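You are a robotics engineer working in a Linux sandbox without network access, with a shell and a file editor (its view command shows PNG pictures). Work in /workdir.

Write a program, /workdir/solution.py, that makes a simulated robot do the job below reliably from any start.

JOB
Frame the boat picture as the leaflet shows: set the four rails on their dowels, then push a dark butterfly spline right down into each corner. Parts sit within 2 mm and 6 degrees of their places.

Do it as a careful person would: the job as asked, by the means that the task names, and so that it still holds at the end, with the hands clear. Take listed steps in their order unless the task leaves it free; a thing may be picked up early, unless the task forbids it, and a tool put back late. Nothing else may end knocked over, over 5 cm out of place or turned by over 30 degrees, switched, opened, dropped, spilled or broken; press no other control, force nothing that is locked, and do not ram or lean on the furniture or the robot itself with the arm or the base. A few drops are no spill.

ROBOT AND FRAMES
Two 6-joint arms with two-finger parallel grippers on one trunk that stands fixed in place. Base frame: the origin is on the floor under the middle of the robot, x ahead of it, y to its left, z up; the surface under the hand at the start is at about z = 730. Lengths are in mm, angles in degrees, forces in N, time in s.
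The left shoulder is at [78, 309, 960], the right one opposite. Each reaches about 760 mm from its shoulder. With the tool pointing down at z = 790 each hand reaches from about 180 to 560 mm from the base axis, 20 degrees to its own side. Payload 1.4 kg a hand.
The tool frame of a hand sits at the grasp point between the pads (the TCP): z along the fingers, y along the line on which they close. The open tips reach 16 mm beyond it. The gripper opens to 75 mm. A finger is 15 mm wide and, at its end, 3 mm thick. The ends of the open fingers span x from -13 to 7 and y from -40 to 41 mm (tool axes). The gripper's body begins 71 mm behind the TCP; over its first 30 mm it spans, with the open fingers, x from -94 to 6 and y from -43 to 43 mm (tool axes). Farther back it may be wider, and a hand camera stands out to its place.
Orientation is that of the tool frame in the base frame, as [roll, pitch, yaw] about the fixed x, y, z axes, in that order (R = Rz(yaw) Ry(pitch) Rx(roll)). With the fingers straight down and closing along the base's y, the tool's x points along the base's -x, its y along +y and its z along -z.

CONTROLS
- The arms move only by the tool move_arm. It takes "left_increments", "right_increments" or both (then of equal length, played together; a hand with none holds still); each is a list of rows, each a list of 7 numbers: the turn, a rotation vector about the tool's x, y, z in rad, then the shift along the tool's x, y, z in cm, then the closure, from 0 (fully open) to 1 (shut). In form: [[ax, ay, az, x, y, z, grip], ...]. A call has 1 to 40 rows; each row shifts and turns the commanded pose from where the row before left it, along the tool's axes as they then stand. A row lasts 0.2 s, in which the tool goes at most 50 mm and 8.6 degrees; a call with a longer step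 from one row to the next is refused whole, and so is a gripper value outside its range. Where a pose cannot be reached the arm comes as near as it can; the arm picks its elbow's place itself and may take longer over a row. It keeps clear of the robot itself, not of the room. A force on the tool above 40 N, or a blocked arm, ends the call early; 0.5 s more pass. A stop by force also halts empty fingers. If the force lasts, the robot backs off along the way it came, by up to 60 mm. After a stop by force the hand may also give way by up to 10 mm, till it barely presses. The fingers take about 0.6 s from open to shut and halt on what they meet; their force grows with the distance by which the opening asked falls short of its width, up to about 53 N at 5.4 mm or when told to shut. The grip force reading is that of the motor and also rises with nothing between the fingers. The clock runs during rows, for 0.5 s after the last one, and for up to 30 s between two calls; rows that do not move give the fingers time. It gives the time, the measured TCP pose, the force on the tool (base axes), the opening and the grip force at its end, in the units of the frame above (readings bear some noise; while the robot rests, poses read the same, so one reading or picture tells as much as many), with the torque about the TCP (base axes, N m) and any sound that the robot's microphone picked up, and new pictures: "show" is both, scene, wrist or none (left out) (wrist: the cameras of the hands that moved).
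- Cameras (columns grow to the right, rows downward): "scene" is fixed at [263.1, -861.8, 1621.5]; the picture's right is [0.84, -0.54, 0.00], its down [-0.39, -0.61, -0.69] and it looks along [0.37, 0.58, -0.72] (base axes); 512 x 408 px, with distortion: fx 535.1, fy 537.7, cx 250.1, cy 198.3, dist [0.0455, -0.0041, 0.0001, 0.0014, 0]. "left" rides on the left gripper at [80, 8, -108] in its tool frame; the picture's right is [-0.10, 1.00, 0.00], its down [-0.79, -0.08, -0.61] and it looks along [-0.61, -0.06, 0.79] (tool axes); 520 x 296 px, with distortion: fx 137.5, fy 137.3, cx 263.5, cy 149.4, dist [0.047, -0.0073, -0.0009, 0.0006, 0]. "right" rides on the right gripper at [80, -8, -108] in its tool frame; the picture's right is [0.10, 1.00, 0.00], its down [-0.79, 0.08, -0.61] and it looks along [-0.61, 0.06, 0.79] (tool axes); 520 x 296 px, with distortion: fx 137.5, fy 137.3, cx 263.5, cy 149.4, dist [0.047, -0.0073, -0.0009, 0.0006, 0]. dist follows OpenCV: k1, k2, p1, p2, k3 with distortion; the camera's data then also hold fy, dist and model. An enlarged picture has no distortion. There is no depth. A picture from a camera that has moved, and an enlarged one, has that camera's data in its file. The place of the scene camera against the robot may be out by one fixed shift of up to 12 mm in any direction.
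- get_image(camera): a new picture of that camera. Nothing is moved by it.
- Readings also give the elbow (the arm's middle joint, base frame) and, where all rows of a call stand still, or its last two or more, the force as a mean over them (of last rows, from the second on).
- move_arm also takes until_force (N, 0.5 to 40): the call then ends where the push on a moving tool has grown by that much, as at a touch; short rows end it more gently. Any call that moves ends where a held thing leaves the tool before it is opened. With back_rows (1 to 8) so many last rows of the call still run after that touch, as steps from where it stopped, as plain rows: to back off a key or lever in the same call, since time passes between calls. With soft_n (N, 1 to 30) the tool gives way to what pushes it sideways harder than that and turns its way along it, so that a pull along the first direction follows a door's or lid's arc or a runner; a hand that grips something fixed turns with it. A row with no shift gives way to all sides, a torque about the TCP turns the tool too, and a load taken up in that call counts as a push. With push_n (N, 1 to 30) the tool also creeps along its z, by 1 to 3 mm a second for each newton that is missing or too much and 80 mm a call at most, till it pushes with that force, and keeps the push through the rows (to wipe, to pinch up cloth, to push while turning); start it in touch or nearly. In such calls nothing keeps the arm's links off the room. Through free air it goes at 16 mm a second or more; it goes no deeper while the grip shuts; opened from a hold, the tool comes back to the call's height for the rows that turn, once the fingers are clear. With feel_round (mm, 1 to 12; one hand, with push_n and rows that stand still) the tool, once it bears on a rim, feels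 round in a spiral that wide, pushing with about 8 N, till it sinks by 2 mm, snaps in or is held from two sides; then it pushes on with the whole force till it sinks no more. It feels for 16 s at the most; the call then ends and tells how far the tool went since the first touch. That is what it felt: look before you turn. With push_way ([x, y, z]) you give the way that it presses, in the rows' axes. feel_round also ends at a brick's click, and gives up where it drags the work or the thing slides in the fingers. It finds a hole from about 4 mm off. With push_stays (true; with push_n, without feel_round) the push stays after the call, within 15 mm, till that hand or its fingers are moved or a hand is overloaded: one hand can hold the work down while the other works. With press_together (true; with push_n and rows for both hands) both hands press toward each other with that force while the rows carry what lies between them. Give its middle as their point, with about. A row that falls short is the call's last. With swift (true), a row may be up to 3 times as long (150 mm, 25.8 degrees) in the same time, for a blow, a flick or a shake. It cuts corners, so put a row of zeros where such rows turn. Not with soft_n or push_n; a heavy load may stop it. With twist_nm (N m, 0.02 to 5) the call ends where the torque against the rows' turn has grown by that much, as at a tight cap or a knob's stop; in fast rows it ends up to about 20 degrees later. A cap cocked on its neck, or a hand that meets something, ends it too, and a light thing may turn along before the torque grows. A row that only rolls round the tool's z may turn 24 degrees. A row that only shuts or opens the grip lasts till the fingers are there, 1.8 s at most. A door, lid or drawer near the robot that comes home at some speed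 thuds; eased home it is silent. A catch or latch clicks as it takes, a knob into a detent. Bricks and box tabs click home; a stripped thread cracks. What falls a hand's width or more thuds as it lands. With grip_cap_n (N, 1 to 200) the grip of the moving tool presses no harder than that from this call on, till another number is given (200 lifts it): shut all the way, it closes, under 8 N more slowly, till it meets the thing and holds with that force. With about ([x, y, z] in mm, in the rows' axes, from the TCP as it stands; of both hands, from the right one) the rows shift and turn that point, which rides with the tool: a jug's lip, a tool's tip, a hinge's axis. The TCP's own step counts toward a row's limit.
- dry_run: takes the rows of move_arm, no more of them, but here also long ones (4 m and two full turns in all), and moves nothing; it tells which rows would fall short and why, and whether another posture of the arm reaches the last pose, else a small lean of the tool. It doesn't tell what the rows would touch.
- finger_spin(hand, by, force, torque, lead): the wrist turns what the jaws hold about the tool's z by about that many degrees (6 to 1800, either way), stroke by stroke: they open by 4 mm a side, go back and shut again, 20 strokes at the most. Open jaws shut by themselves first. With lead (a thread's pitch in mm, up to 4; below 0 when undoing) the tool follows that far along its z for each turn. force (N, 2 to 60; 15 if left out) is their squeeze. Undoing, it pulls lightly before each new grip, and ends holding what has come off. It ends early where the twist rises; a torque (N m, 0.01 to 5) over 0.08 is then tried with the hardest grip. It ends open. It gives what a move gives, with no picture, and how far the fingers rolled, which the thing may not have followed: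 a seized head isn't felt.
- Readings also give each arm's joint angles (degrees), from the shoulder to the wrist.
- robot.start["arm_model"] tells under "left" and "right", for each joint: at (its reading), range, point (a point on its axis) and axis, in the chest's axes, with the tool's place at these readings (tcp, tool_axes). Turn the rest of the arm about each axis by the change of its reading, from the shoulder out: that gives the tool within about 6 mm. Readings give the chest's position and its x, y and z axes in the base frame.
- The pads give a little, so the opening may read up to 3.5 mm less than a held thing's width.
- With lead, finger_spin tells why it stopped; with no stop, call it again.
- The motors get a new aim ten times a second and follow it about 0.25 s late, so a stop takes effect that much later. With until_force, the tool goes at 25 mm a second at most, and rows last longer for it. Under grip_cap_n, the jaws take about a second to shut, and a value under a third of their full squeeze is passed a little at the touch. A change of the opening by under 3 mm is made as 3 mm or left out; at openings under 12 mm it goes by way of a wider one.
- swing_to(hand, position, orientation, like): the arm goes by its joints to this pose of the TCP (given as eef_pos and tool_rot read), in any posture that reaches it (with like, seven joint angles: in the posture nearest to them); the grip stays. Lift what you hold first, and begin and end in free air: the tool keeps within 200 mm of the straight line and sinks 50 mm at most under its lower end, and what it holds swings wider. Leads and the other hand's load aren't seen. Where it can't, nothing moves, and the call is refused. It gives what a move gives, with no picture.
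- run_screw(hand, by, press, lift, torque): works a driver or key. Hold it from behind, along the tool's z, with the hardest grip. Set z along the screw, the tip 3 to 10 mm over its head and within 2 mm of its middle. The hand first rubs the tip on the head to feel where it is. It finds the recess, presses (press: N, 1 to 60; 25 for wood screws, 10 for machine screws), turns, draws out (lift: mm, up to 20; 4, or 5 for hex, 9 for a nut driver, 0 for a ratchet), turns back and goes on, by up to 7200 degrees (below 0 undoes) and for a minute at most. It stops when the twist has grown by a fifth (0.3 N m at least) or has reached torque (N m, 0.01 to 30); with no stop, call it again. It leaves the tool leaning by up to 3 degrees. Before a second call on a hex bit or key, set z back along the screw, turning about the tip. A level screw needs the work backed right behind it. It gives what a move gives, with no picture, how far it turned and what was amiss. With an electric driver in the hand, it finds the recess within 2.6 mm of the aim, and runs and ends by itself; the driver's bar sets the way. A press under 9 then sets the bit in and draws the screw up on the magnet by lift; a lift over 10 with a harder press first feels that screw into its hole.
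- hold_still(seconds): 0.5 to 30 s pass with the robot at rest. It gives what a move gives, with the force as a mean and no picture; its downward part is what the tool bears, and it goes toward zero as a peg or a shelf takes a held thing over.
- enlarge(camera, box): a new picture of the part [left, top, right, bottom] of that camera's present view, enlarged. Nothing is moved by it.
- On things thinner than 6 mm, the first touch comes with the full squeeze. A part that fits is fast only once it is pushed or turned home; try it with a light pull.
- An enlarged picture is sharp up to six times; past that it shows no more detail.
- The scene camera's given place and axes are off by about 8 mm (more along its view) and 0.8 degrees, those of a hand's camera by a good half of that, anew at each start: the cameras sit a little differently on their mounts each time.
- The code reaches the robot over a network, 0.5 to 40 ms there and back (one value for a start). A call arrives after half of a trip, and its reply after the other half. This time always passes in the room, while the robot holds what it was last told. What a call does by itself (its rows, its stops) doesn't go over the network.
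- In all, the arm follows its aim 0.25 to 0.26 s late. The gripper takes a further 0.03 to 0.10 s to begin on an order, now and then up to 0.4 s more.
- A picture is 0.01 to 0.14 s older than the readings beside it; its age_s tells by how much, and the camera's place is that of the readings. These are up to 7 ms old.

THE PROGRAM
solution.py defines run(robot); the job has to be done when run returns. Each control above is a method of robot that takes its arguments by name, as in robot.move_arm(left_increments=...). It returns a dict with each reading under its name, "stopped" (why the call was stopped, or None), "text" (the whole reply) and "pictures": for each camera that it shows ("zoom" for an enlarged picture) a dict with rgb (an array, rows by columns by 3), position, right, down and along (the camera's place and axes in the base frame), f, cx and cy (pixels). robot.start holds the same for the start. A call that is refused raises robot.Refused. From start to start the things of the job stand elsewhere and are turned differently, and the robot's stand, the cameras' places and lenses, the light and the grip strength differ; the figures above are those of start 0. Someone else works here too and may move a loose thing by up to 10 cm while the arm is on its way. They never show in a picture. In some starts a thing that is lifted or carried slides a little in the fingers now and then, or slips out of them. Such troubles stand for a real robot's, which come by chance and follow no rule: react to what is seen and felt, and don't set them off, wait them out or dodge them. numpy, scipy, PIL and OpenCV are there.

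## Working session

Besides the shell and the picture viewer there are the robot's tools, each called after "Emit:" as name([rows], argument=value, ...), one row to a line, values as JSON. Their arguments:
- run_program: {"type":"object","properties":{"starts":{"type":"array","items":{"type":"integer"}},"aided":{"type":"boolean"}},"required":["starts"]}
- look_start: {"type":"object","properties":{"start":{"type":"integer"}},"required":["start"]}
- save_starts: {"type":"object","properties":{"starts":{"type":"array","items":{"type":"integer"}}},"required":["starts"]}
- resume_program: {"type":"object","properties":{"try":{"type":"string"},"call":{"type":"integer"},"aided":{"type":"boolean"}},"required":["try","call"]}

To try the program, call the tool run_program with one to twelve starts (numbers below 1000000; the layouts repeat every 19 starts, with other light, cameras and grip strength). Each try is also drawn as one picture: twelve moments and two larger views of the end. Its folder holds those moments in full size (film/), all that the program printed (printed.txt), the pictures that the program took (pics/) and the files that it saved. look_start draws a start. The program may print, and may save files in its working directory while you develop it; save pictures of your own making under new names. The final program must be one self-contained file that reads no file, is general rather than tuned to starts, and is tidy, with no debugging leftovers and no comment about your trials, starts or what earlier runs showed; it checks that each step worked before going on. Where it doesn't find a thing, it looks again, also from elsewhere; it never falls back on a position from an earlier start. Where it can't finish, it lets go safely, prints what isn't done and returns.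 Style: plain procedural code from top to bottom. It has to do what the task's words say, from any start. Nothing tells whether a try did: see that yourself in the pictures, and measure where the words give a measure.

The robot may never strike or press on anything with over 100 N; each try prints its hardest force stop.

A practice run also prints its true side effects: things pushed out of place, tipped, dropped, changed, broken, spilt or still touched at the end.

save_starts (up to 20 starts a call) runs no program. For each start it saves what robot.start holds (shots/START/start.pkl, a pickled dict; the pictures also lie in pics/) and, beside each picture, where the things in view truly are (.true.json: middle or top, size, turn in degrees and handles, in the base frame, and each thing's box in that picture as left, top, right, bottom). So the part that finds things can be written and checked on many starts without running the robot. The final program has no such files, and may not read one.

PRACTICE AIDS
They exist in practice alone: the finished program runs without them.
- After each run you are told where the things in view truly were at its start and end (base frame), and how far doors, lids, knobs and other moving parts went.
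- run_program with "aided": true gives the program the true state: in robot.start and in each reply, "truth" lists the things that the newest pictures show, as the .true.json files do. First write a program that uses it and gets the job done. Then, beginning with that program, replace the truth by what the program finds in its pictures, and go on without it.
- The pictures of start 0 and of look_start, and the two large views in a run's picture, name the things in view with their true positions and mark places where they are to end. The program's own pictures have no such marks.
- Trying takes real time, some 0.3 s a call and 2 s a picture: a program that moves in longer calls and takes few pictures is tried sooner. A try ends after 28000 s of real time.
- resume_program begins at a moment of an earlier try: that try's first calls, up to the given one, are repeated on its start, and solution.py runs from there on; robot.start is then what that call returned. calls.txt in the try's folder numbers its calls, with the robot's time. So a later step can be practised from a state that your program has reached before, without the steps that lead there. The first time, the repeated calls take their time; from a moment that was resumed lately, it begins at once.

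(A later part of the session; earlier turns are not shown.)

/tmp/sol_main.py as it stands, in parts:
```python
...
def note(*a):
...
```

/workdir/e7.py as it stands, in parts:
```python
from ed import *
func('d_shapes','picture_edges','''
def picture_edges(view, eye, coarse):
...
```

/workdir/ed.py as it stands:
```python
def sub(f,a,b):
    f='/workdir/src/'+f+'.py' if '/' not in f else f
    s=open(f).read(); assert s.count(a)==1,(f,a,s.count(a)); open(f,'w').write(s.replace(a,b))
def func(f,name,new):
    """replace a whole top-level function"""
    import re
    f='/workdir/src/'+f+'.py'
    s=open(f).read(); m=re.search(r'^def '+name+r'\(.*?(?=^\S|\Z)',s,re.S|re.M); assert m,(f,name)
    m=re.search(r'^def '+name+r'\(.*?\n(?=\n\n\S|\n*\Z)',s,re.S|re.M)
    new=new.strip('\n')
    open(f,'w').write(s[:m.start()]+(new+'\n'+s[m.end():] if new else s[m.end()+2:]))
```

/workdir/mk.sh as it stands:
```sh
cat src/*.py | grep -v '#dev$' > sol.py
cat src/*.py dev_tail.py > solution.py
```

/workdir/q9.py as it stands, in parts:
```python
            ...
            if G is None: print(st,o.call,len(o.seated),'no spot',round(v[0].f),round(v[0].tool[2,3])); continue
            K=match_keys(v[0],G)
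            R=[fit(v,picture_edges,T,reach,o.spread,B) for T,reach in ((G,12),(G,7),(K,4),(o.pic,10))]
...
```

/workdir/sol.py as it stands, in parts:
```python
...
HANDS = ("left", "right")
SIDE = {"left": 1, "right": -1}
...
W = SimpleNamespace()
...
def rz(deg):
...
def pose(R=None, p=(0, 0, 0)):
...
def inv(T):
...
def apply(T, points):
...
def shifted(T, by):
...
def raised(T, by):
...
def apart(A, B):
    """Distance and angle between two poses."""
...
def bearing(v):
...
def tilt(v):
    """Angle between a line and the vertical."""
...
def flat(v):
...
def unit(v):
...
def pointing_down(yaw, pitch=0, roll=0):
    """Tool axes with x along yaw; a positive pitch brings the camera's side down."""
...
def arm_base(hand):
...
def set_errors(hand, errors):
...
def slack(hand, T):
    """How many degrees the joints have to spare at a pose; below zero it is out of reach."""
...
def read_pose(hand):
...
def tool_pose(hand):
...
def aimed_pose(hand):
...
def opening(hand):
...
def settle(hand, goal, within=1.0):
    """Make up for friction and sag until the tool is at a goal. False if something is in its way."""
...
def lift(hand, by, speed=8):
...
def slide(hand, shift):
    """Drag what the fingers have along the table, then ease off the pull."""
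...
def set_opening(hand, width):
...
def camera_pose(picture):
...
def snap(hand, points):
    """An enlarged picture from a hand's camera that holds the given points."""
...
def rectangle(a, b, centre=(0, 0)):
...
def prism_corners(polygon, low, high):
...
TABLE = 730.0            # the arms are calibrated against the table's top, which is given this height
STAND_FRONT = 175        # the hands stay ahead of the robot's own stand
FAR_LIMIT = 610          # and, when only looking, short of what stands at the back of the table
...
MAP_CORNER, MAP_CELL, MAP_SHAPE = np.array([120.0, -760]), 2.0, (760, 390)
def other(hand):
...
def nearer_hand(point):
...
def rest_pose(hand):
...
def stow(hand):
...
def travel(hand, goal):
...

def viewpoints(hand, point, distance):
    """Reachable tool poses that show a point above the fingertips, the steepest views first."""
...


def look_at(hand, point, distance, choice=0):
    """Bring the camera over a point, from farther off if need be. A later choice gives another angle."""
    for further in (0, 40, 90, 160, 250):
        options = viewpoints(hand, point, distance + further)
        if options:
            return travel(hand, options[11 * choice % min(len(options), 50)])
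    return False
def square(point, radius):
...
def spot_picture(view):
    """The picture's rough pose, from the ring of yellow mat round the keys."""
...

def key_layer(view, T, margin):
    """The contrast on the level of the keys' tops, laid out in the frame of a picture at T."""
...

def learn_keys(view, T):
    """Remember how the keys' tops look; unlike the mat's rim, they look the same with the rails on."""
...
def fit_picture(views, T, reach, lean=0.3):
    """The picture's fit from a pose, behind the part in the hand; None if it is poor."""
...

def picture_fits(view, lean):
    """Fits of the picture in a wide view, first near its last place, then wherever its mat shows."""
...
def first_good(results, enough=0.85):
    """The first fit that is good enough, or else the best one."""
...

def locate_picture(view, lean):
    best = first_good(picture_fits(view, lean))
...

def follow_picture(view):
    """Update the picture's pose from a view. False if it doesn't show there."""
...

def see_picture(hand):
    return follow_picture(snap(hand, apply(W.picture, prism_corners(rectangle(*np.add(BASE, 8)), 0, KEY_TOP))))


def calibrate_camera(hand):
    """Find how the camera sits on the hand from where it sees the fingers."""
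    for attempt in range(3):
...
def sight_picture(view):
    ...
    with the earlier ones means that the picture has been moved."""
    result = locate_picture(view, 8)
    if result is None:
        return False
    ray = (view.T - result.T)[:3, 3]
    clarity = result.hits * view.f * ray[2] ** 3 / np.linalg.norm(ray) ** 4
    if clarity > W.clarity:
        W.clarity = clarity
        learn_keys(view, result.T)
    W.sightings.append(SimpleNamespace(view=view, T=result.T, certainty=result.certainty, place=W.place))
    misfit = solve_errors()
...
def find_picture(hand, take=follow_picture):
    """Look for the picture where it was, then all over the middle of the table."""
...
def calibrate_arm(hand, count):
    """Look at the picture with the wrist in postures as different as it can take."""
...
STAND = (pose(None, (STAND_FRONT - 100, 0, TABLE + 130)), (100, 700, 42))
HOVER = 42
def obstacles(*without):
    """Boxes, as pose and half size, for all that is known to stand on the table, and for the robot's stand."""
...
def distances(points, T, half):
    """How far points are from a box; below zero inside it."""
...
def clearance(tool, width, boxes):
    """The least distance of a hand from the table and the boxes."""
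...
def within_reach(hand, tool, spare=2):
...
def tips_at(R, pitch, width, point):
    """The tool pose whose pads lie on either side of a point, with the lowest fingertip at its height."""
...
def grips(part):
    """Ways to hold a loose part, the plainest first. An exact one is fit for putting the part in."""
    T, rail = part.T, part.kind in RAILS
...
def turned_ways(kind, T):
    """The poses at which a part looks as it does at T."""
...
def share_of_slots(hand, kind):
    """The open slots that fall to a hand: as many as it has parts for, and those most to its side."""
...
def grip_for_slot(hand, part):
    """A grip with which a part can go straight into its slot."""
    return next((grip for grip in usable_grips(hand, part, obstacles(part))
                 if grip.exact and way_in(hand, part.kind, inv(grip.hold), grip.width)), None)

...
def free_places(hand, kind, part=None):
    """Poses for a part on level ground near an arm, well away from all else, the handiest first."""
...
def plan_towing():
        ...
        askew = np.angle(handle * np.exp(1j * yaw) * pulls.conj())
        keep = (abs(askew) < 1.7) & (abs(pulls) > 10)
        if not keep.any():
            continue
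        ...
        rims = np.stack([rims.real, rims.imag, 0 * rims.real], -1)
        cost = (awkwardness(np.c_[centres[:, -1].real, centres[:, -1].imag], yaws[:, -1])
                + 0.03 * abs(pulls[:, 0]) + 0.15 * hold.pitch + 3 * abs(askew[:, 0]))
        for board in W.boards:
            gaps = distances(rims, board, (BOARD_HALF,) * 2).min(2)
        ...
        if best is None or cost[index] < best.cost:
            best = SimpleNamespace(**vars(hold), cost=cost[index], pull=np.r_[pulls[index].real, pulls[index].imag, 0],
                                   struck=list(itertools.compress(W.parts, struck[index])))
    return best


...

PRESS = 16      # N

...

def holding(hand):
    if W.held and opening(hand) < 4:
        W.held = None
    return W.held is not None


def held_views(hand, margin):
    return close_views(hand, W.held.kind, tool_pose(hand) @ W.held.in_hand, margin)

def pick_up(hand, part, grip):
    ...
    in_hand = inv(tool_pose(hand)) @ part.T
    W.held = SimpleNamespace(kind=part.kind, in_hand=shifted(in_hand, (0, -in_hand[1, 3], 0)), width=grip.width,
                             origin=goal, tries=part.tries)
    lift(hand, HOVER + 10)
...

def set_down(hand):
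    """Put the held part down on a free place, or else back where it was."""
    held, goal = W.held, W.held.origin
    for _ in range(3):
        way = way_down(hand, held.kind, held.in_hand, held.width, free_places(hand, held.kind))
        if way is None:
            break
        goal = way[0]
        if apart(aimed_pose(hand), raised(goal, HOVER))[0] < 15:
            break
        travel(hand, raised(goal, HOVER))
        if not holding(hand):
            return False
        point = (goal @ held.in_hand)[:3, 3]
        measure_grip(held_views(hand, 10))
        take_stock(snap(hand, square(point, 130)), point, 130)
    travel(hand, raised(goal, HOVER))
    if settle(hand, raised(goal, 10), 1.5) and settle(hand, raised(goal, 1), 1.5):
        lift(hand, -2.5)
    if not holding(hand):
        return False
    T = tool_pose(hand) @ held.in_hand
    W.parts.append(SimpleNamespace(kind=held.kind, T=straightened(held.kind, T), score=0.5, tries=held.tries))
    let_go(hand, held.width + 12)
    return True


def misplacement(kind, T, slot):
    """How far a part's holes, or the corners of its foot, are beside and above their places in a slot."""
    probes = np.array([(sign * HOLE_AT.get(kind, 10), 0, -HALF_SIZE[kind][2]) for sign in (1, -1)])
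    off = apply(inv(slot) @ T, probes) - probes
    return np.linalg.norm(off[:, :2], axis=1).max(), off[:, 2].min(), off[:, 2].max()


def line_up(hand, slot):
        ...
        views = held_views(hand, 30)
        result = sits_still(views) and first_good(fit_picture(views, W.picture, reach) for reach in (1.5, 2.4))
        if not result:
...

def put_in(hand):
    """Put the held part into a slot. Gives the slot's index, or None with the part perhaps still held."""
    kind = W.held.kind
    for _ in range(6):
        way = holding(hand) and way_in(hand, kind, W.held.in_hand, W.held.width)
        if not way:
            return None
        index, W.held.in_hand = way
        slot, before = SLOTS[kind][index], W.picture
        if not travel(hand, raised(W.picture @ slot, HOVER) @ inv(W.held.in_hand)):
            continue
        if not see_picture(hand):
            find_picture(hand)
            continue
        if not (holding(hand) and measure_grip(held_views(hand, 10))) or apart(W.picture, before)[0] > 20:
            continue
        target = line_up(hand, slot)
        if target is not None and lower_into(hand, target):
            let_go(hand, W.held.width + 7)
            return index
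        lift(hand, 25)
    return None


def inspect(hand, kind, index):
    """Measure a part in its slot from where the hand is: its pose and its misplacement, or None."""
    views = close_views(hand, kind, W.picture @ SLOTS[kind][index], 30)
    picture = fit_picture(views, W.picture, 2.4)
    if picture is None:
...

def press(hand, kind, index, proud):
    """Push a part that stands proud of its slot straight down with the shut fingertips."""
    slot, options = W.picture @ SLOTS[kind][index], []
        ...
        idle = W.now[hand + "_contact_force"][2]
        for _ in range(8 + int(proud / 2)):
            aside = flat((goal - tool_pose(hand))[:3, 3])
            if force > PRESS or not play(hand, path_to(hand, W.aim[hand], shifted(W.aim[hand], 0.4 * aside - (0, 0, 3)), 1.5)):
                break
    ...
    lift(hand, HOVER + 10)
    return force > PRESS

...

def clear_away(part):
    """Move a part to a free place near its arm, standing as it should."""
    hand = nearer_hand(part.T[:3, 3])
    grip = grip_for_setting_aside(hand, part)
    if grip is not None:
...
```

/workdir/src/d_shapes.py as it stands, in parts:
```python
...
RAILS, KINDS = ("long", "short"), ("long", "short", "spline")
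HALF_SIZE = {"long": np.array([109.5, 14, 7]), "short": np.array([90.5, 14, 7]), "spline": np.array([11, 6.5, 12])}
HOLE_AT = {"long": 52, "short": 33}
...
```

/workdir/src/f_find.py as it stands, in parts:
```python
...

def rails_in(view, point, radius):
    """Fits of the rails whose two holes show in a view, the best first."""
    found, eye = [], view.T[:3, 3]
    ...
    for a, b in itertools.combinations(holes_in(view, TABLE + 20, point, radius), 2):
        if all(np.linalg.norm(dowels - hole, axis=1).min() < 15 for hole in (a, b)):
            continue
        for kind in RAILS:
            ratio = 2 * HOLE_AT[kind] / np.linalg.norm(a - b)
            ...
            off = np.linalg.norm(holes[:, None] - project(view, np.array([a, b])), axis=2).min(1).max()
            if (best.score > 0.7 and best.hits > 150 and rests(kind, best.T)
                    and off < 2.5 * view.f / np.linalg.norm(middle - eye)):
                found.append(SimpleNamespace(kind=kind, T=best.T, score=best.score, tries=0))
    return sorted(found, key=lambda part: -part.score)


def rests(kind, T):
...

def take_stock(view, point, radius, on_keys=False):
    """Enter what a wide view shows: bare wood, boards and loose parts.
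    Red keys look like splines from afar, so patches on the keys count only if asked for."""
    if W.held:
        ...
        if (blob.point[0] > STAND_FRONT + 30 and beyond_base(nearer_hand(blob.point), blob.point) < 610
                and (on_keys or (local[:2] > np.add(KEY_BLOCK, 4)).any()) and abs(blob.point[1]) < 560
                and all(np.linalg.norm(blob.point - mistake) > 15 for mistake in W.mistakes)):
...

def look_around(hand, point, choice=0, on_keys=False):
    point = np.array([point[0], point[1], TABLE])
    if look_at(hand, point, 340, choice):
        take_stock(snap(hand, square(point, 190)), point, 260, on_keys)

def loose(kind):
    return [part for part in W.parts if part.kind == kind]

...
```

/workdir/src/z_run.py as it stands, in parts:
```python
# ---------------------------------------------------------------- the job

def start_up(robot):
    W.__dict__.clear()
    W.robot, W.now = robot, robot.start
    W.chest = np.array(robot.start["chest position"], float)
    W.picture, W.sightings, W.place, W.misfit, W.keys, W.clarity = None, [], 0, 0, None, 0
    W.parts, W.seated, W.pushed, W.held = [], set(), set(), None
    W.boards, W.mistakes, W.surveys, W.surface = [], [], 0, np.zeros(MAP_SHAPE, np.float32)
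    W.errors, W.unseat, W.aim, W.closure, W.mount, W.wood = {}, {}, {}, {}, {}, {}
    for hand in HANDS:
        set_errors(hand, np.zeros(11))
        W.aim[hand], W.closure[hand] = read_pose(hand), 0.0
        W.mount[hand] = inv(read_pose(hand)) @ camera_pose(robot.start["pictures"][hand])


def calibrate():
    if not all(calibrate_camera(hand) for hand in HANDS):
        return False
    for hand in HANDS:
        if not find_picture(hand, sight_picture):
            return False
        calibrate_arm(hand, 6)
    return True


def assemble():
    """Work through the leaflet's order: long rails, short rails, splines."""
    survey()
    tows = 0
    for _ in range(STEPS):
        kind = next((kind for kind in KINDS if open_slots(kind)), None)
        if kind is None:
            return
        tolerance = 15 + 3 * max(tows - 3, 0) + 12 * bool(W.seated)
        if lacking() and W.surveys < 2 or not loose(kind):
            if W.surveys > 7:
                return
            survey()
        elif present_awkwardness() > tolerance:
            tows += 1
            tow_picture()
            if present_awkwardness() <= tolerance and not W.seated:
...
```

```bash
cd /workdir; cat > e8.py <<'E'
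from ed import *
for n in ('key_layer','learn_keys','match_keys','picture_fits'): func('e_look',n,'')
func('e_look','locate_picture','''
def locate_picture(view, lean, anywhere):
    """The picture's fit in a view: near its last place or else, if asked for, wherever its mat shows."""
    best = W.picture is not None and fit_picture([view], W.picture, 10, lean)
    if anywhere and not (best and best.score > 0.85):
        guess = spot_picture(view)
        best = first_good([best, guess is not None and fit_picture([view], guess, 12, lean)])
    return best if best and best.score > 0.76 and best.hits > 190 else None
''')
func('e_look','follow_picture','''
def follow_picture(view, anywhere=True):
    """Update the picture's pose from a view. False if it doesn't show there."""
    result = locate_picture(view, 0.3, anywhere)
    if result is not None:
        W.picture = pose(rz(bearing(result.T[:, 0])), result.T[:3, 3])
    return result is not None
''')
func('e_look','see_picture','''
def see_picture(hand):
    """Measure the picture from where the hand is. False if it has been moved."""
    corners = apply(W.picture, prism_corners(rectangle(*np.add(BASE, 8)), 0, KEY_TOP))
    return follow_picture(snap(hand, corners), anywhere=False)
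''')
sub('e_look','''    result = locate_picture(view, 8)
    if result is None:
        return False
    ray = (view.T - result.T)[:3, 3]
    clarity = result.hits * view.f * ray[2] ** 3 / np.linalg.norm(ray) ** 4
    if clarity > W.clarity:
        W.clarity = clarity
        learn_keys(view, result.T)
''','''    result = locate_picture(view, 8, True)
    if result is None:
        return False
''')
func('e_look','viewpoints','''
def viewpoints(hand, point, distance, slant=0):
    """Reachable tool poses that show a point above the fingertips, first those whose line of sight has the slant."""
    outward = bearing(point - arm_base(hand))
    found = []
    for turn, pitch, roll in itertools.product(range(-90, 91, 30), range(-30, 41, 10), range(-30, 31, 10)):
        R = pointing_down(outward + 180 + turn, pitch, roll)
        ray = R @ unit((-0.33, 0, 1))
        T = pose(R, point - distance * ray - R @ W.mount[hand][:3, 3])
        if (T[2, 3] > TABLE + 70 and STAND_FRONT + 80 < T[0, 3] < FAR_LIMIT
                and T[1, 3] * SIDE[hand] > -170 and slack(hand, T) > 2):
            found.append((abs(tilt(ray) - slant) + 0.08 * abs(turn) + 0.25 * abs(roll) + 0.1 * abs(pitch), T))
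    return [T for _, T in sorted(found, key=lambda entry: entry[0])]
''')
sub('e_look','def look_at(hand, point, distance, choice=0):','def look_at(hand, point, distance, choice=0, slant=0):')
sub('e_look','viewpoints(hand, point, distance + further)','viewpoints(hand, point, distance + further, slant)')
sub('e_look','''            return travel(hand, options[11 * choice % min(len(options), 50)])''','''            goal = options[11 * choice % min(len(options), 50)]
            return travel(hand, goal) or travel(hand, goal)''')

# finding
sub('f_find','''def rails_in(view, point, radius):
    """Fits of the rails whose two holes show in a view, the best first."""''','''def rails_in(view, point, radius, on_picture):
    """Fits of the rails whose two holes show in a view, the best first."""''')
sub('f_find','''        if all(np.linalg.norm(dowels - hole, axis=1).min() < 15 for hole in (a, b)):
            continue
''','''        at_dowels = all(np.linalg.norm(dowels - hole, axis=1).min() < 15 for hole in (a, b))
        if at_dowels and not on_picture:
            continue
''')
sub('f_find','if (best.score > 0.7 and best.hits > 150','if (best.score > 0.7 + 0.15 * at_dowels and best.hits > 150')
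sub('f_find','''def take_stock(view, point, radius, on_keys=False):
    """Enter what a wide view shows: bare wood, boards and loose parts.
    Red keys look like splines from afar, so patches on the keys count only if asked for."""''','''def take_stock(view, point, radius, on_picture=False):
    """Enter what a wide view shows: bare wood, boards, loose rails and, with a score of 0, patches that
    may be splines. From afar, red keys look like splines and dowels like holes, so these count only if asked for."""''')
sub('f_find','rails_in(view, point, radius)\n    for','rails_in(view, point, radius, on_picture)\n    for')
sub('f_find','and (on_keys or (local','and (on_picture or (local')
sub('f_find','choice=0, on_keys=False):','choice=0, on_picture=False):')
sub('f_find','point, 260, on_keys)','point, 260, on_picture)')
sub('f_find','return [part for part in W.parts if part.kind == kind]','return [part for part in W.parts if part.kind == kind and part.score]')
func('f_find','survey','')
s=open('src/f_find.py').read().rstrip('\n')+'''


def examine_patches():
    """Look closely at the brown patches until all splines are accounted for."""
    for _ in range(10):
        patches = [part for part in W.parts if not part.score]
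        if not patches or "spline" not in lacking():
            return
        examine(min(patches, key=lambda part: (on_the_picture(part), -part.T[1, 3])))


def on_the_picture(part):
    return distances(part.T[:3, 3], W.picture, BASE) < 10


def search_near(point, choice=0):
    """Look for parts that are lacking round a point."""
    if lacking():
        look_around(nearer_hand(point), point, choice, on_picture=True)
        examine_patches()


def survey():
    """Look over the whole table; each survey does so from other angles."""
    choice, W.surveys = W.surveys, W.surveys + 1
    W.mistakes = W.mistakes if choice % 3 else []
    for hand in sorted(HANDS, key=lambda hand: apart(aimed_pose(hand), rest_pose(hand))[0], reverse=True):
        for x, y in ((330, 110), (480, 140), (640, 170), (650, 300), (640, 430), (480, 400), (330, 380)):
            look_around(hand, (x, y * SIDE[hand]), choice)
    find_boards()
    examine_patches()
    for board in W.boards:
        if lacking():
            look_around(nearer_hand(board[:3, 3]), board[:2, 3] + (60, 0), choice)
            examine_patches()
    if choice:
        search_near(W.picture[:3, 3], choice - 1)
    note("survey", [(p.kind, *p.T[:3, 3].round(), round(p.score, 2)) for p in W.parts], [b[:2, 3] for b in W.boards])  #dev

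'''
open('src/f_find.py','w').write(s)

# planning
sub('g_plan','''    """Ways to hold a loose part, the plainest first. An exact one is fit for putting the part in."""''',
'''    """Ways to hold a loose part, the plainest first, or in a shuffled order after many tries.
    An exact one is fit for putting the part in."""''')
sub('g_plan','''        found.append(SimpleNamespace(
            hold=inv(T) @ tips_at(R, pitch, width, point), width=width,
            cost=0.25 * abs(pitch) * (1 + (pitch < 0)) + 1.5 * abs(lean) + 0.2 * abs(along) + 10 * axis * (not rail),
''','''        cost = 0.25 * abs(pitch) * (1 + (pitch < 0)) + 1.5 * abs(lean) + 0.2 * abs(along) + 10 * axis * (not rail)
        found.append(SimpleNamespace(
            hold=inv(T) @ tips_at(R, pitch, width, point), width=width,
            cost=cost + W.dice.uniform(0, 4 * np.clip(part.tries - 3, 0, 5)),
''')
func('g_plan','way_in','''
def way_in(hand, kind, in_hand, width, margin):
    """The index of the slot that suits a held part best, and the part's pose in the hand as it goes in."""
    found = []
    for index, turned in itertools.product(share_of_slots(hand, kind), turned_ways(kind, in_hand)):
        tool = W.picture @ SLOTS[kind][index] @ inv(turned)
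        if (tool[2, 2] < -0.78 and within_reach(hand, tool, 5 * margin - 1)
                and clearance(raised(tool, 7 if kind == "spline" else 1), width + 7, obstacles()) > 2 * margin - 1.7):
            found.append((slack(hand, tool), index, turned))
    return max(found, key=lambda entry: entry[0])[1:] if found else None
''')
sub('g_plan','way_in(hand, part.kind, inv(grip.hold), grip.width))','way_in(hand, part.kind, inv(grip.hold), grip.width, margin=1))')
sub('g_plan','''        keep = (abs(askew) < 1.7) & (abs(pulls) > 10)
''','''        keep = (abs(askew) < 1.7) & (abs(pulls) > 10) & (abs(ends - complex(*arm_base(hold.hand)[:2])) < 480)
''')
sub('g_plan','''        cost = (awkwardness(np.c_[centres[:, -1].real, centres[:, -1].imag], yaws[:, -1])
                + 0.03 * abs(pulls[:, 0]) + 0.15 * hold.pitch + 3 * abs(askew[:, 0]))
''','''        awkward = awkwardness(np.c_[centres[:, -1].real, centres[:, -1].imag], yaws[:, -1])
        cost = awkward + 0.03 * abs(pulls[:, 0]) + 0.15 * hold.pitch + 3 * abs(askew[:, 0])
''')
sub('g_plan','''            best = SimpleNamespace(**vars(hold), cost=cost[index], pull=np.r_[pulls[index].real, pulls[index].imag, 0],
                                   struck=list(itertools.compress(W.parts, struck[index])))
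            best.end = (centres[index, -1], yaws[index, -1], awkwardness(np.c_[centres[:, -1].real, centres[:, -1].imag], yaws[:, -1])[index])  #dev
''','''            best = SimpleNamespace(**vars(hold), cost=cost[index], gain=present_awkwardness() - awkward[index],
                                   pull=np.r_[pulls[index].real, pulls[index].imag, 0],
                                   struck=list(itertools.compress(W.parts, struck[index])))
            best.end = [centres[index, -1].real, centres[index, -1].imag, math.degrees(yaws[index, -1]), awkward[index]]  #dev
''')

# handling
func('h_do','tow_picture','''
def tow_picture(plan):
    """Pull the picture some way toward where both arms can work on it, after clearing its way."""
    note("tow", plan.hand, plan.pitch, plan.cost, plan.gain, plan.pull, plan.handle, len(plan.struck), plan.end)  #dev
    if plan.struck:
        plan.struck[0].tries += 1
        if examine(plan.struck[0]):
            clear_away(plan.struck[0])
        return
    hand, W.tows = plan.hand, W.tows + 1
    set_opening(hand, plan.width + 14)
    if travel(hand, raised(W.picture @ plan.hold, HOVER)) and see_picture(hand):
        goal = W.picture @ plan.hold
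        pull = plan.pull * min(1, (150 - 2 * plan.pitch) / np.linalg.norm(plan.pull))
        while np.linalg.norm(pull) > 10 and (clearance(shifted(goal, pull), plan.width, [STAND]) < 0
                                             or not within_reach(hand, shifted(goal, pull), 0)):
            pull *= 0.9
        if grasp(hand, goal, plan.width):
            slide(hand, pull)
            W.picture = shifted(W.picture, flat((tool_pose(hand) - goal)[:3, 3]))
            W.place += 1
        let_go(hand, plan.width + 14)
    find_picture(hand)
    look_around(hand, W.picture[:3, 3] - (110, 0, 0))
''')
func('h_do','holding','''
def holding(hand):
    """Whether a part is still in the hand; if it has slipped out, remember where."""
    if W.held and opening(hand) < 4:
        note("LOST", tool_pose(hand)[:3, 3])  #dev
        W.held, W.fallen = None, tool_pose(hand)[:3, 3]
    return W.held is not None
''')
func('h_do','set_down','''
def set_down(hand):
    """Put the held part down on a free place, or else back where it was. False if it slipped out."""
    held, blocked = W.held, []
    for attempt in range(7):
        places = [T for T in free_places(hand, held.kind) if all(apart(T, tried)[0] > 40 for tried in blocked)]
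        way = way_down(hand, held.kind, held.in_hand, held.width, places)
        goal = way[0] if way else held.origin
        there = apart(aimed_pose(hand), raised(goal, HOVER))[0] < 15
        arrived = travel(hand, raised(goal, HOVER))
        if not holding(hand):
            return False
        if not arrived:
            continue
        if not there and attempt < 3:
            point = (goal @ held.in_hand)[:3, 3]
            measure_grip(held_views(hand, 10))
            take_stock(snap(hand, square(point, 130)), point, 130)
            continue
        note("set down", (goal @ held.in_hand)[:3, 3], way and way[1])  #dev
        if settle(hand, raised(goal, 10), 1.5) and settle(hand, raised(goal, 1), 1.5):
            lift(hand, -2.5)
        if (tool_pose(hand) - goal)[2, 3] < 5 or attempt == 6:
            break
        blocked.append(goal @ held.in_hand)
        lift(hand, HOVER)
    if not holding(hand):
        return False
    T = tool_pose(hand) @ held.in_hand
    W.parts.append(SimpleNamespace(kind=held.kind, T=straightened(held.kind, T), score=0.5, tries=held.tries))
    let_go(hand, held.width + 12)
    return True
''')
sub('h_do','for reach in (1.5, 2.4))','for reach in (5, 2.4))')
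func('h_do','put_in','''
def put_in(hand):
    """Put the held part into a slot. Gives the slot's index, or None with the part perhaps still held."""
    kind = W.held.kind
    for _ in range(7):
        way = holding(hand) and way_in(hand, kind, W.held.in_hand, W.held.width, margin=0)
        if not way:
            return None
        index, W.held.in_hand = way
        slot = SLOTS[kind][index] @ pose(None, (0, MITRE_ROOM * (kind == "short"), 0))
        note("put in", kind, index)  #dev
        if not (travel(hand, raised(W.picture @ slot, HOVER) @ inv(W.held.in_hand)) and holding(hand)):
            continue
        if not see_picture(hand):
            find_picture(hand)
            continue
        if not measure_grip(held_views(hand, 10)):
            continue
        target = line_up(hand, slot)
        if target is not None and lower_into(hand, target) or not holding(hand):
            let_go(hand, 2 * HALF_SIZE[kind][int(kind in RAILS)] + 7)
            return index
        lift(hand, 25)
    return None
''')
sub('h_do','PRESS = 16      # N','MITRE_ROOM = 0.45     # a short rail goes in this far outward, to clear the long rails\' ends')
sub('h_do','picture = fit_picture(views, W.picture, 2.4)','picture = first_good(fit_picture(views, W.picture, reach) for reach in (5, 2.4))')
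sub('h_do','''def press(hand, kind, index, proud):
    """Push a part that stands proud of its slot straight down with the shut fingertips."""''','''def press(hand, kind, index, proud, newtons):
    """Push a part that stands proud of its slot straight down with the shut fingertips. True if it took the force."""''')
sub('h_do','if force > PRESS or not','if force > newtons or not')
sub('h_do','return force > PRESS','return force > newtons')
sub('h_do','for _ in range(8 + int(proud / 2)):','for _ in range(3 + int(newtons / 3 + proud / 2)):')
func('h_do','confirm','''
def confirm(hand, kind, index, looking=True):
    """Check that a part sits right down in its slot; looking tells whether the hand is over it already.
    A spline is pushed home first, and so is a rail that stands proud, harder each time.
    A part that still doesn't sit is a loose one again."""
    last, pushes = None, 0
    W.seated.add((kind, index))
    for attempt in range(5):
        if attempt or not looking:
            look_at(hand, apply(W.picture, SLOTS[kind][index][:3, 3]), 200, attempt - looking, slant=32)
        found = inspect(hand, kind, index) if see_picture(hand) or find_picture(hand) else None
        if found is None:
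            continue
        last, beside, low, high = found
        if beside < 1.8 and high < 1.5 and (kind in RAILS or (kind, index) in W.pushed):
            return True
        if beside < 2.5 and low < 12.5 and attempt < 4 and press(hand, kind, index, max(low, 0), 16 + 4 * pushes):
            W.pushed.add((kind, index))
            pushes += 1
    W.seated.discard((kind, index))
    W.pushed.discard((kind, index))
    if last is None:
        W.fallen = apply(W.picture, SLOTS[kind][index][:3, 3])
    else:
        W.parts.append(SimpleNamespace(kind=kind, T=last, score=0.5, tries=0))
    return False
''')
sub('h_do','''    hand = nearer_hand(part.T[:3, 3])
    grip = grip_for_setting_aside(hand, part)''','''    hand = hand_for(part)
    grip = grip_for_setting_aside(hand, part)''')
sub('h_do','''def clear_away(part):''','''def hand_for(part):
    """The hand on a part's side; after many tries, the hands take turns at a part that both can reach."""
    hand = nearer_hand(part.T[:3, 3])
    if part.tries > 2 and part.tries % 2 and beyond_base(other(hand), part.T[:3, 3]) < 560:
        return other(hand)
    return hand


def clear_away(part):''')
func('h_do','work_on','''
def work_on(part, due):
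    """Put a loose part in if it is due and can go straight there; else bring it to where it can."""
    part.tries += 1
    if not examine(part):
        return
    hand = hand_for(part)
    for index in open_slots(part.kind):
        beside, _, high = min(misplacement(part.kind, T, W.picture @ SLOTS[part.kind][index])
                              for T in turned_ways(part.kind, part.T) if T[2, 2] >= 0)
        if beside < 2.5 and high < 4:
            forget(part)
            confirm(hand, part.kind, index, looking=False)
            return
    grip = grip_for_slot(hand, part) if due else None
    if grip is None:
        clear_away(part)
    elif pick_up(hand, part, grip):
        index = put_in(hand)
        if index is not None:
            confirm(hand, part.kind, index)
        elif holding(hand):
            set_down(hand)
''')
open('src/z_run.py','w').write('''# ---------------------------------------------------------------- the job

def start_up(robot):
    W.__dict__.clear()
    W.robot, W.now = robot, robot.start
    W.chest = np.array(robot.start["chest position"], float)
    W.picture, W.sightings, W.place, W.misfit, W.tows = None, [], 0, 0, 0
    W.parts, W.seated, W.pushed, W.held, W.fallen = [], set(), set(), None, None
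    W.boards, W.mistakes, W.surveys, W.surface = [], [], 0, np.zeros(MAP_SHAPE, np.float32)
    W.errors, W.unseat, W.aim, W.closure, W.mount, W.wood = {}, {}, {}, {}, {}, {}
    W.dice = np.random.default_rng(0)
    for hand in HANDS:
        set_errors(hand, np.zeros(11))
        W.aim[hand], W.closure[hand] = read_pose(hand), 0.0
        W.mount[hand] = inv(read_pose(hand)) @ camera_pose(robot.start["pictures"][hand])


def calibrate():
    if not all(calibrate_camera(hand) for hand in HANDS):
        print("The hand cameras could not be calibrated.")
        return False
    for hand in HANDS:
        if not find_picture(hand, sight_picture):
            print("The boat picture was not found.")
            return False
        calibrate_arm(hand, 6)
    return True


def bring_picture_near(stuck):
    """Tow the picture if that helps. False if it stays where it is."""
    tolerance = -50 if stuck else 27 if W.seated else 15
    plan = plan_towing() if present_awkwardness() > tolerance and W.tows < 16 else None
    if plan is None or plan.gain < 6:
        return False
    tow_picture(plan)
    return True


def all_sit():
    """Look once more at each part in its slot."""
    def middle(slot):
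        return apply(W.picture, SLOTS[slot[0]][slot[1]][:3, 3])

    return all(confirm(nearer_hand(middle(slot)), *slot, looking=False)
               for slot in sorted(W.seated, key=lambda slot: middle(slot)[1]))


def assemble():
    """Work through the leaflet's order: long rails, short rails, splines."""
    calibrated_near = False
    for _ in range(STEPS):
        due = next((kind for kind in KINDS if open_slots(kind)), None)
        if due is None:
            if all_sit():
                return
        elif W.fallen is not None:
            point, W.fallen = W.fallen, None
            for choice in (0, 1):
                search_near(point, choice)
        elif not loose(due) or (lacking() and W.surveys < 2):
            if W.surveys > 7:
                return
            survey()
        else:
            strays = [part for part in W.parts if part.score and on_the_picture(part) and part.tries < 8]
            part = min(strays or loose(due), key=lambda part: (part.tries // 4, -part.T[1, 3]))
            if not strays and bring_picture_near(stuck=part.tries > 4):
                continue
            if not calibrated_near:
                calibrated_near = True
                for hand in HANDS:
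                    calibrate_arm(hand, 4)
            work_on(part, part.kind == due)


STEPS = 60


def run(robot):
    start_up(robot)
    try:
        if calibrate():
            assemble()
    except robot.Refused as refusal:
        print(f"The robot refused a call: {refusal}")
    for hand in HANDS:
        if W.held and W.held.hand == hand and holding(hand):
            set_down(hand)
    for hand in HANDS:
        stow(hand)
    missing = [f"{len(open_slots(kind))} {NAMES[kind]}" for kind in KINDS if open_slots(kind)]
    print("Not in place: " + ", ".join(missing) + "." if missing else "The picture is framed.")
''')
sub('h_do','W.held = SimpleNamespace(kind=part.kind, in_hand=shifted(in_hand, (0, -in_hand[1, 3], 0)), width=grip.width,\n                             origin=goal, tries=part.tries)','W.held = SimpleNamespace(hand=hand, kind=part.kind, in_hand=shifted(in_hand, (0, -in_hand[1, 3], 0)),\n                             width=grip.width, origin=goal, tries=part.tries)')
sub('z_run','''    for hand in HANDS:
        if W.held and W.held.hand == hand and holding(hand):
            set_down(hand)
''','''    if W.held and holding(W.held.hand):
        set_down(W.held.hand)
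''')
sub('d_shapes','HALF_SIZE = {','NAMES = {"long": "long rail(s)", "short": "short rail(s)", "spline": "spline(s)"}\nHALF_SIZE = {')
E
python e8.py; sh mk.sh; python -c "import solution"; cat p1.py | head -80
```

```text
from solution import *
import solution as S, lay, pickle, time, sys
from sheet import sheet
S.ECHO=True
class Rb: pass
def world(s):
    r=Rb(); r.start=pickle.load(open(f'shots/{s}/start.pkl','rb')); r.i=0; start_up(r)
    W.surface[:]=WOOD; W.surface[:, :35]=0; W.surface[:105]=0; W.surface[-105:]=0
    for t in lay.things(s):
        T=pose(rz(t['yaw']),t['centre'])
        if 'picture' in t['name']: T[2,3]=743;W.picture=T
        elif 'board' in t['name']: T[2,3]=734.5;W.boards.append(T)
        else:
            k=t['name'].split()[0].replace('butterfly','spline')
            if k=='spline' and t['tilt']>10:
                T=T@pose(rx(t['tilt'])) if t['centre'][2]<738 or t['tilt']<80 else T@pose(ry(90))
                if t['centre'][2]<738: T[2,3]=736.5
            W.parts.append(SimpleNamespace(kind=k,T=T,score=1,tries=0))
if __name__=='__main__':
  ims=[]
  for s in range(19):
    world(s); t0=time.time()
    im,P=lay.canvas()
    for b in W.boards: lay.box(im,P,b[:3,3],(246,246),bearing(b[:,0]),(0,150,0))
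    for p in W.parts: lay.box(im,P,p.T[:3,3],2*HALF_SIZE[p.kind],bearing(p.T[:,0]),(200,80,0))
    lay.box(im,P,W.picture[:3,3],(220,182),bearing(W.picture[:,0]),(0,180,220))
    out=[]
    for k in range(3):
        if present_awkwardness()<15: break
        pl=plan_towing()
        if pl is None: out.append(None);break
        c,y,a=pl.end; st=apply(W.picture,pl.handle)
        cv2.line(im,P(st),P(st+pl.pull),(0,0,255) if pl.hand=='left' else (255,0,0),1)
        out.append((pl.hand,pl.pitch,round(pl.cost),round(a),len(pl.struck)))
        W.picture=pose(rz(np.degrees(y)),(c.real,c.imag,743))
        lay.box(im,P,W.picture[:3,3],(220,182),np.degrees(y),(0,0,0))
        W.parts=[p for p in W.parts if not any(p is q for q in pl.struck)]
    print(s,out,round(time.time()-t0,1)); ims.append(im)
    o=[]
    for p in W.parts:
        h=nearer_hand(p.T[:3,3]); t0=time.time()
        g=grip_for_slot(h,p)
        if g: o.append(f'{p.kind[:2]}:in({g.cost:.0f})');continue
        g=grip_for_setting_aside(h,p)
        if g: o.append(f'{p.kind[:2]}:aside({g.cost:.0f})');continue
        k=hooks(h,p) if p.kind in RAILS else None
        o.append(f'{p.kind[:2]}:hook({tilt(k[0][:3,2]):.0f},{apply(inv(p.T),k[0][:3,3])[0]:.0f})' if k else f'{p.kind[:2]}:NONE')
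    print('     ',*o,round(time.time()-t0,1))
  sheet(ims,4,'v/a.png',list(range(19)),0.8)
```

```bash
cd /workdir; sed -i 's/c,y,a=pl.end;/c=complex(*pl.end[:2]);y=np.radians(pl.end[2]);a=pl.end[3];/' p1.py; python p1.py; cp solution.py ver/014.py
```

```text
0 [('right', 12, 23, 13, 0)] 0.9
      lo:aside(15) sh:in(2) sp:in(0) sp:in(0) lo:aside(12) sh:in(0) sp:in(0) sp:in(0) 0.0
1 [('left', 6, 19, 11, 0)] 0.8
      lo:hook(27,3) sh:in(0) sp:in(0) sp:in(0) lo:hook(24,-2) sh:in(0) sp:in(0) sp:in(0) 0.0
2 [('left', 36, 26, 1, 0)] 0.3
      lo:hook(33,2) sh:in(0) sp:in(0) sp:in(0) lo:aside(19) sh:in(0) sp:in(0) sp:in(0) 0.0
3 [('left', 0, 47, 35, 1), ('right', 0, 13, 7, 0)] 1.4
      lo:aside(13) sh:in(0) sp:in(0) sp:in(0) lo:aside(10) sh:in(0) sp:in(0) 0.0
4 [('left', 6, 12, -8, 1)] 1.1
      lo:aside(15) sh:in(0) sp:in(0) sp:in(0) lo:aside(15) sh:in(0) sp:in(0) 0.0
5 [('right', 0, 20, 8, 0)] 0.8
      lo:aside(13) sh:aside(0) sp:in(0) sp:in(0) lo:aside(9) sh:in(0) sp:in(0) sp:in(0) 0.0
6 [('left', 6, 10, 2, 0)] 1.0
      lo:in(8) sh:in(0) sp:in(0) sp:in(0) lo:aside(15) sh:in(0) sp:in(0) sp:in(0) 0.0
7 [('left', 0, 8, -9, 0)] 0.9
      lo:aside(10) sh:in(0) sp:in(0) sp:in(0) lo:aside(19) sh:in(0) sp:aside(10) sp:in(0) 0.0
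8 [('right', 18, 15, 1, 0)] 1.1
      lo:aside(12) sh:in(0) sp:in(0) sp:in(0) lo:in(8) sh:in(0) sp:in(0) sp:in(0) 0.0
9 [('left', 12, 16, 6, 0)] 1.1
      lo:aside(15) sh:in(0) sp:in(0) sp:aside(10) lo:aside(11) sh:in(0) sp:in(0) sp:in(0) 0.0
10 [('right', 0, 6, -3, 0)] 1.0
      lo:aside(17) sh:in(0) sp:in(0) sp:in(0) lo:aside(25) sh:in(0) sp:in(12) sp:in(0) 0.0
11 [('left', 12, 31, 17, 0), ('right', 0, -2, -9, 0)] 1.7
      lo:hook(27,2) sh:in(0) sp:in(0) sp:in(0) lo:aside(12) sh:in(0) sp:aside(20) sp:in(0) 0.0
12 [('left', 18, 19, 8, 0)] 1.3
      lo:hook(24,2) sh:in(0) sp:in(0) sp:in(0) lo:hook(24,-2) sh:in(0) sp:in(0) sp:in(0) 0.0
13 [('left', 0, 30, 24, 0), ('right', 0, 12, 8, 0)] 1.7
      lo:aside(8) sh:in(0) sp:in(0) sp:in(0) lo:aside(12) sh:in(0) sp:in(0) sp:in(0) 0.0
14 [('left', 12, 9, -6, 0)] 1.2
      lo:hook(27,-2) sh:in(0) sp:in(0) sp:in(0) lo:aside(8) sh:in(0) sp:in(0) sp:in(0) 0.0
15 [('right', 12, 24, 11, 0)] 1.0
      lo:aside(21) sh:in(0) sp:in(0) sp:in(0) lo:hook(21,-2) sh:in(2) sp:in(0) sp:in(0) 0.0
16 [('left', 18, 16, 4, 0)] 1.1
      lo:aside(21) sh:in(4) sp:aside(20) sp:in(0) lo:hook(30,-2) sh:aside(2) sp:in(0) sp:in(0) 0.0
17 [('left', 0, 31, 14, 0)] 1.1
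      lo:hook(21,-2) sh:in(0) sp:in(0) sp:in(0) lo:aside(17) sh:in(0) sp:in(0) sp:in(0) 0.0
18 [('left', 36, 32, 5, 1)] 0.5
      lo:hook(30,-2) sh:in(0) sp:in(0) lo:aside(28) sh:in(4) sp:in(0) sp:in(0) 0.0
```

Emit:
run_program(starts=[3,2,7,11])

```text
start 3: the program ran to its end; ended at 99 s after 52 calls; force stops 0; side effects: none; picture: runs/014_start3/film.png
truly, at the start (base frame, mm): boat picture middle [535.0, 149.0, 744.0], turned -101.0 degrees; long rail middle [659.0, 471.0, 744.0], turned -131.0 degrees; short rail middle [512.0, 447.0, 746.0], turned 77.0 degrees; butterfly spline middle [454.0, 484.0, 751.0], turned -85.0 degrees; butterfly spline middle [414.0, 396.0, 751.0], turned -91.0 degrees; long rail middle [618.0, -203.0, 746.0], turned 75.0 degrees; short rail middle [548.0, -174.0, 746.0], turned 78.0 degrees; butterfly spline middle [409.0, -4.0, 742.0], turned -44.0 degrees; butterfly spline middle [468.0, -183.0, 751.0], turned -20.0 degrees; left rail board middle [522.0, 457.0, 734.0], turned -95.0 degrees; right rail board middle [541.0, -182.0, 734.0], turned -105.0 degrees
truly, at the end (base frame, mm): boat picture middle [535.0, 149.0, 744.0], turned -101.0 degrees; long rail middle [659.0, 471.0, 744.0], turned -131.0 degrees; short rail middle [512.0, 447.0, 746.0], turned 77.0 degrees; butterfly spline middle [454.0, 484.0, 751.0], turned -85.0 degrees; butterfly spline middle [414.0, 396.0, 751.0], turned -91.0 degrees; long rail middle [618.0, -203.0, 746.0], turned 75.0 degrees; short rail middle [548.0, -174.0, 746.0], turned 78.0 degrees; butterfly spline middle [409.0, -4.0, 742.0], turned -44.0 degrees; butterfly spline middle [468.0, -183.0, 751.0], turned -20.0 degrees; left rail board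 middle [522.0, 457.0, 734.0], turned -95.0 degrees
The robot refused a call: row 32 steps farther than a row can; nothing moved
Not in place: 2 long rail(s), 2 short rail(s), 4 spline(s).
calls 52 cpu 4 t 99.5

start 2: the program ran to its end; ended at 1204 s after 708 calls; force stops 0; side effects: none; picture: runs/014_start2/film.png
truly, at the start (base frame, mm): boat picture middle [714.0, 91.0, 744.0], turned -84.0 degrees; long rail middle [694.0, 408.0, 745.0], turned 75.0 degrees; short rail middle [569.0, 378.0, 746.0], turned -95.0 degrees; butterfly spline middle [499.0, 419.0, 751.0], turned -88.0 degrees; butterfly spline middle [482.0, 302.0, 751.0], turned -62.0 degrees; long rail middle [646.0, -264.0, 746.0], turned -64.0 degrees; short rail middle [548.0, -194.0, 746.0], turned -88.0 degrees; butterfly spline middle [463.0, -168.0, 751.0], turned -51.0 degrees; butterfly spline middle [465.0, -217.0, 751.0], turned -75.0 degrees; left rail board middle [566.0, 389.0, 734.0], turned -98.0 degrees; right rail board middle [560.0, -217.0, 734.0], turned -93.0 degrees
truly, at the end (base frame, mm): boat picture middle [371.0, 26.0, 744.0], turned 9.0 degrees; long rail middle [658.0, 407.0, 744.0], turned 83.0 degrees; short rail middle [536.0, 378.0, 746.0], turned -94.0 degrees; butterfly spline middle [465.0, 417.0, 751.0], turned -87.0 degrees; butterfly spline middle [449.0, 300.0, 751.0], turned -60.0 degrees; long rail middle [359.0, 102.0, 751.0], turned -171.0 degrees; short rail middle [361.0, -345.0, 737.0], turned -99.0 degrees; butterfly spline middle [493.0, -128.0, 751.0], turned -60.0 degrees; butterfly spline middle [465.0, -217.0, 751.0], turned -75.0 degrees; left rail board middle [530.0, 389.0, 734.0], turned -97.0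 degrees; right rail board middle [560.0, -217.0, 734.0], turned -93.0 degrees
Not in place: 1 long rail(s), 2 short rail(s), 4 spline(s).
calls 709 cpu 70 t 1204.0

start 7: the program ran to its end; ended at 261 s after 158 calls; force stops 0; side effects: none; picture: runs/014_start7/film.png
truly, at the start (base frame, mm): boat picture middle [501.0, 116.0, 744.0], turned -165.0 degrees; long rail middle [604.0, 444.0, 746.0], turned 82.0 degrees; short rail middle [534.0, 393.0, 746.0], turned -77.0 degrees; butterfly spline middle [455.0, 410.0, 751.0], turned -70.0 degrees; butterfly spline middle [455.0, 315.0, 751.0], turned -141.0 degrees; long rail middle [628.0, -190.0, 746.0], turned 90.0 degrees; short rail middle [558.0, -202.0, 746.0], turned -82.0 degrees; butterfly spline middle [409.0, -91.0, 736.0], turned -93.0 degrees; butterfly spline middle [479.0, -185.0, 751.0], turned 179.0 degrees; left rail board middle [528.0, 402.0, 734.0], turned -80.0 degrees; right rail board middle [548.0, -190.0, 734.0], turned -90.0 degrees
truly, at the end (base frame, mm): boat picture middle [400.0, 56.0, 744.0], turned -124.0 degrees; long rail middle [604.0, 444.0, 746.0], turned 82.0 degrees; short rail middle [534.0, 393.0, 746.0], turned -77.0 degrees; butterfly spline middle [455.0, 410.0, 751.0], turned -70.0 degrees; butterfly spline middle [455.0, 315.0, 751.0], turned -141.0 degrees; long rail middle [643.0, -206.0, 746.0], turned 93.0 degrees; short rail middle [573.0, -221.0, 746.0], turned -79.0 degrees; butterfly spline middle [402.0, -97.0, 736.0], turned -98.0 degrees; butterfly spline middle [494.0, -208.0, 751.0], turned -178.0 degrees; right rail board middle [563.0, -210.0, 734.0], turned -87.0 degrees; left rail board middle [528.0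, 402.0, 734.0], turned -80.0 degrees; framing leaflet middle [818.0, -258.0, 863.0], turned -88.0 degrees
~~~^^^^^^^^^^^^^^^^^^^^^^^^
  File "solution.py", line 1796, in work_on
    clear_away(part)
    ~~~~~~~~~~^^^^^^
  File "solution.py", line 1768, in clear_away
    grip = grip_for_setting_aside(hand, part)
  File "solution.py", line 1340, in grip_for_setting_aside
    way = way_down(hand, part.kind, inv(grip.hold), grip.width, places, part)
  File "solution.py", line 1323, in way_down
    pitch, roll = math.degrees(math.atan2(-up[0], -up[2])), math.degrees(math.asin(up[1]))
                                                                         ~~~~~~~~~^^^^^^^
ValueError: math domain error

calls 159 cpu 18 t 261.4

start 11: the program ran to its end; ended at 1190 s after 885 calls; force stops 0; side effects: none; picture: runs/014_start11/film.png
truly, at the start (base frame, mm): boat picture middle [630.0, 65.0, 744.0], turned 17.0 degrees; long rail middle [668.0, 417.0, 745.0], turned -64.0 degrees; short rail middle [535.0, 384.0, 746.0], turned -96.0 degrees; butterfly spline middle [464.0, 464.0, 751.0], turned 63.0 degrees; butterfly spline middle [445.0, 296.0, 751.0], turned 15.0 degrees; long rail middle [615.0, -239.0, 746.0], turned 77.0 degrees; short rail middle [531.0, -260.0, 746.0], turned 71.0 degrees; butterfly spline middle [416.0, -68.0, 741.0], turned -111.0 degrees; butterfly spline middle [464.0, -226.0, 751.0], turned -18.0 degrees; right rail board middle [537.0, -222.0, 734.0], turned -103.0 degrees; left rail board middle [531.0, 394.0, 734.0], turned -99.0 degrees
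truly, at the end (base frame, mm): boat picture middle [354.0, -44.0, 744.0], turned 97.0 degrees; long rail middle [430.0, -36.0, 751.0], turned 97.0 degrees; short rail middle [342.0, 51.0, 751.0], turned -174.0 degrees; butterfly spline middle [269.0, 40.0, 756.0], turned 51.0 degrees; butterfly spline middle [416.0, 56.0, 756.0], turned 142.0 degrees; long rail middle [277.0, -53.0, 751.0], turned -83.0 degrees; short rail middle [365.0, -140.0, 751.0], turned 7.0 degrees; butterfly spline middle [342.0, -467.0, 736.0], turned 58.0 degrees; butterfly spline middle [438.0, -128.0, 756.0], turned -128.0 degrees; left rail board middle [531.0, 394.0, 734.0], turned -99.0 degrees; right rail board middle [566.0, -234.0, 734.0], turned -111.0 degrees
~~~^^^^^^^^^^^^^^^^^^^^^^^^
  File "solution.py", line 1796, in work_on
    clear_away(part)
    ~~~~~~~~~~^^^^^^
  File "solution.py", line 1768, in clear_away
    grip = grip_for_setting_aside(hand, part)
  File "solution.py", line 1340, in grip_for_setting_aside
    way = way_down(hand, part.kind, inv(grip.hold), grip.width, places, part)
  File "solution.py", line 1323, in way_down
    pitch, roll = math.degrees(math.atan2(-up[0], -up[2])), math.degrees(math.asin(up[1]))
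                                                                         ~~~~~~~~~^^^^^^^
ValueError: math domain error

calls 886 cpu 86 t 1190.2
```

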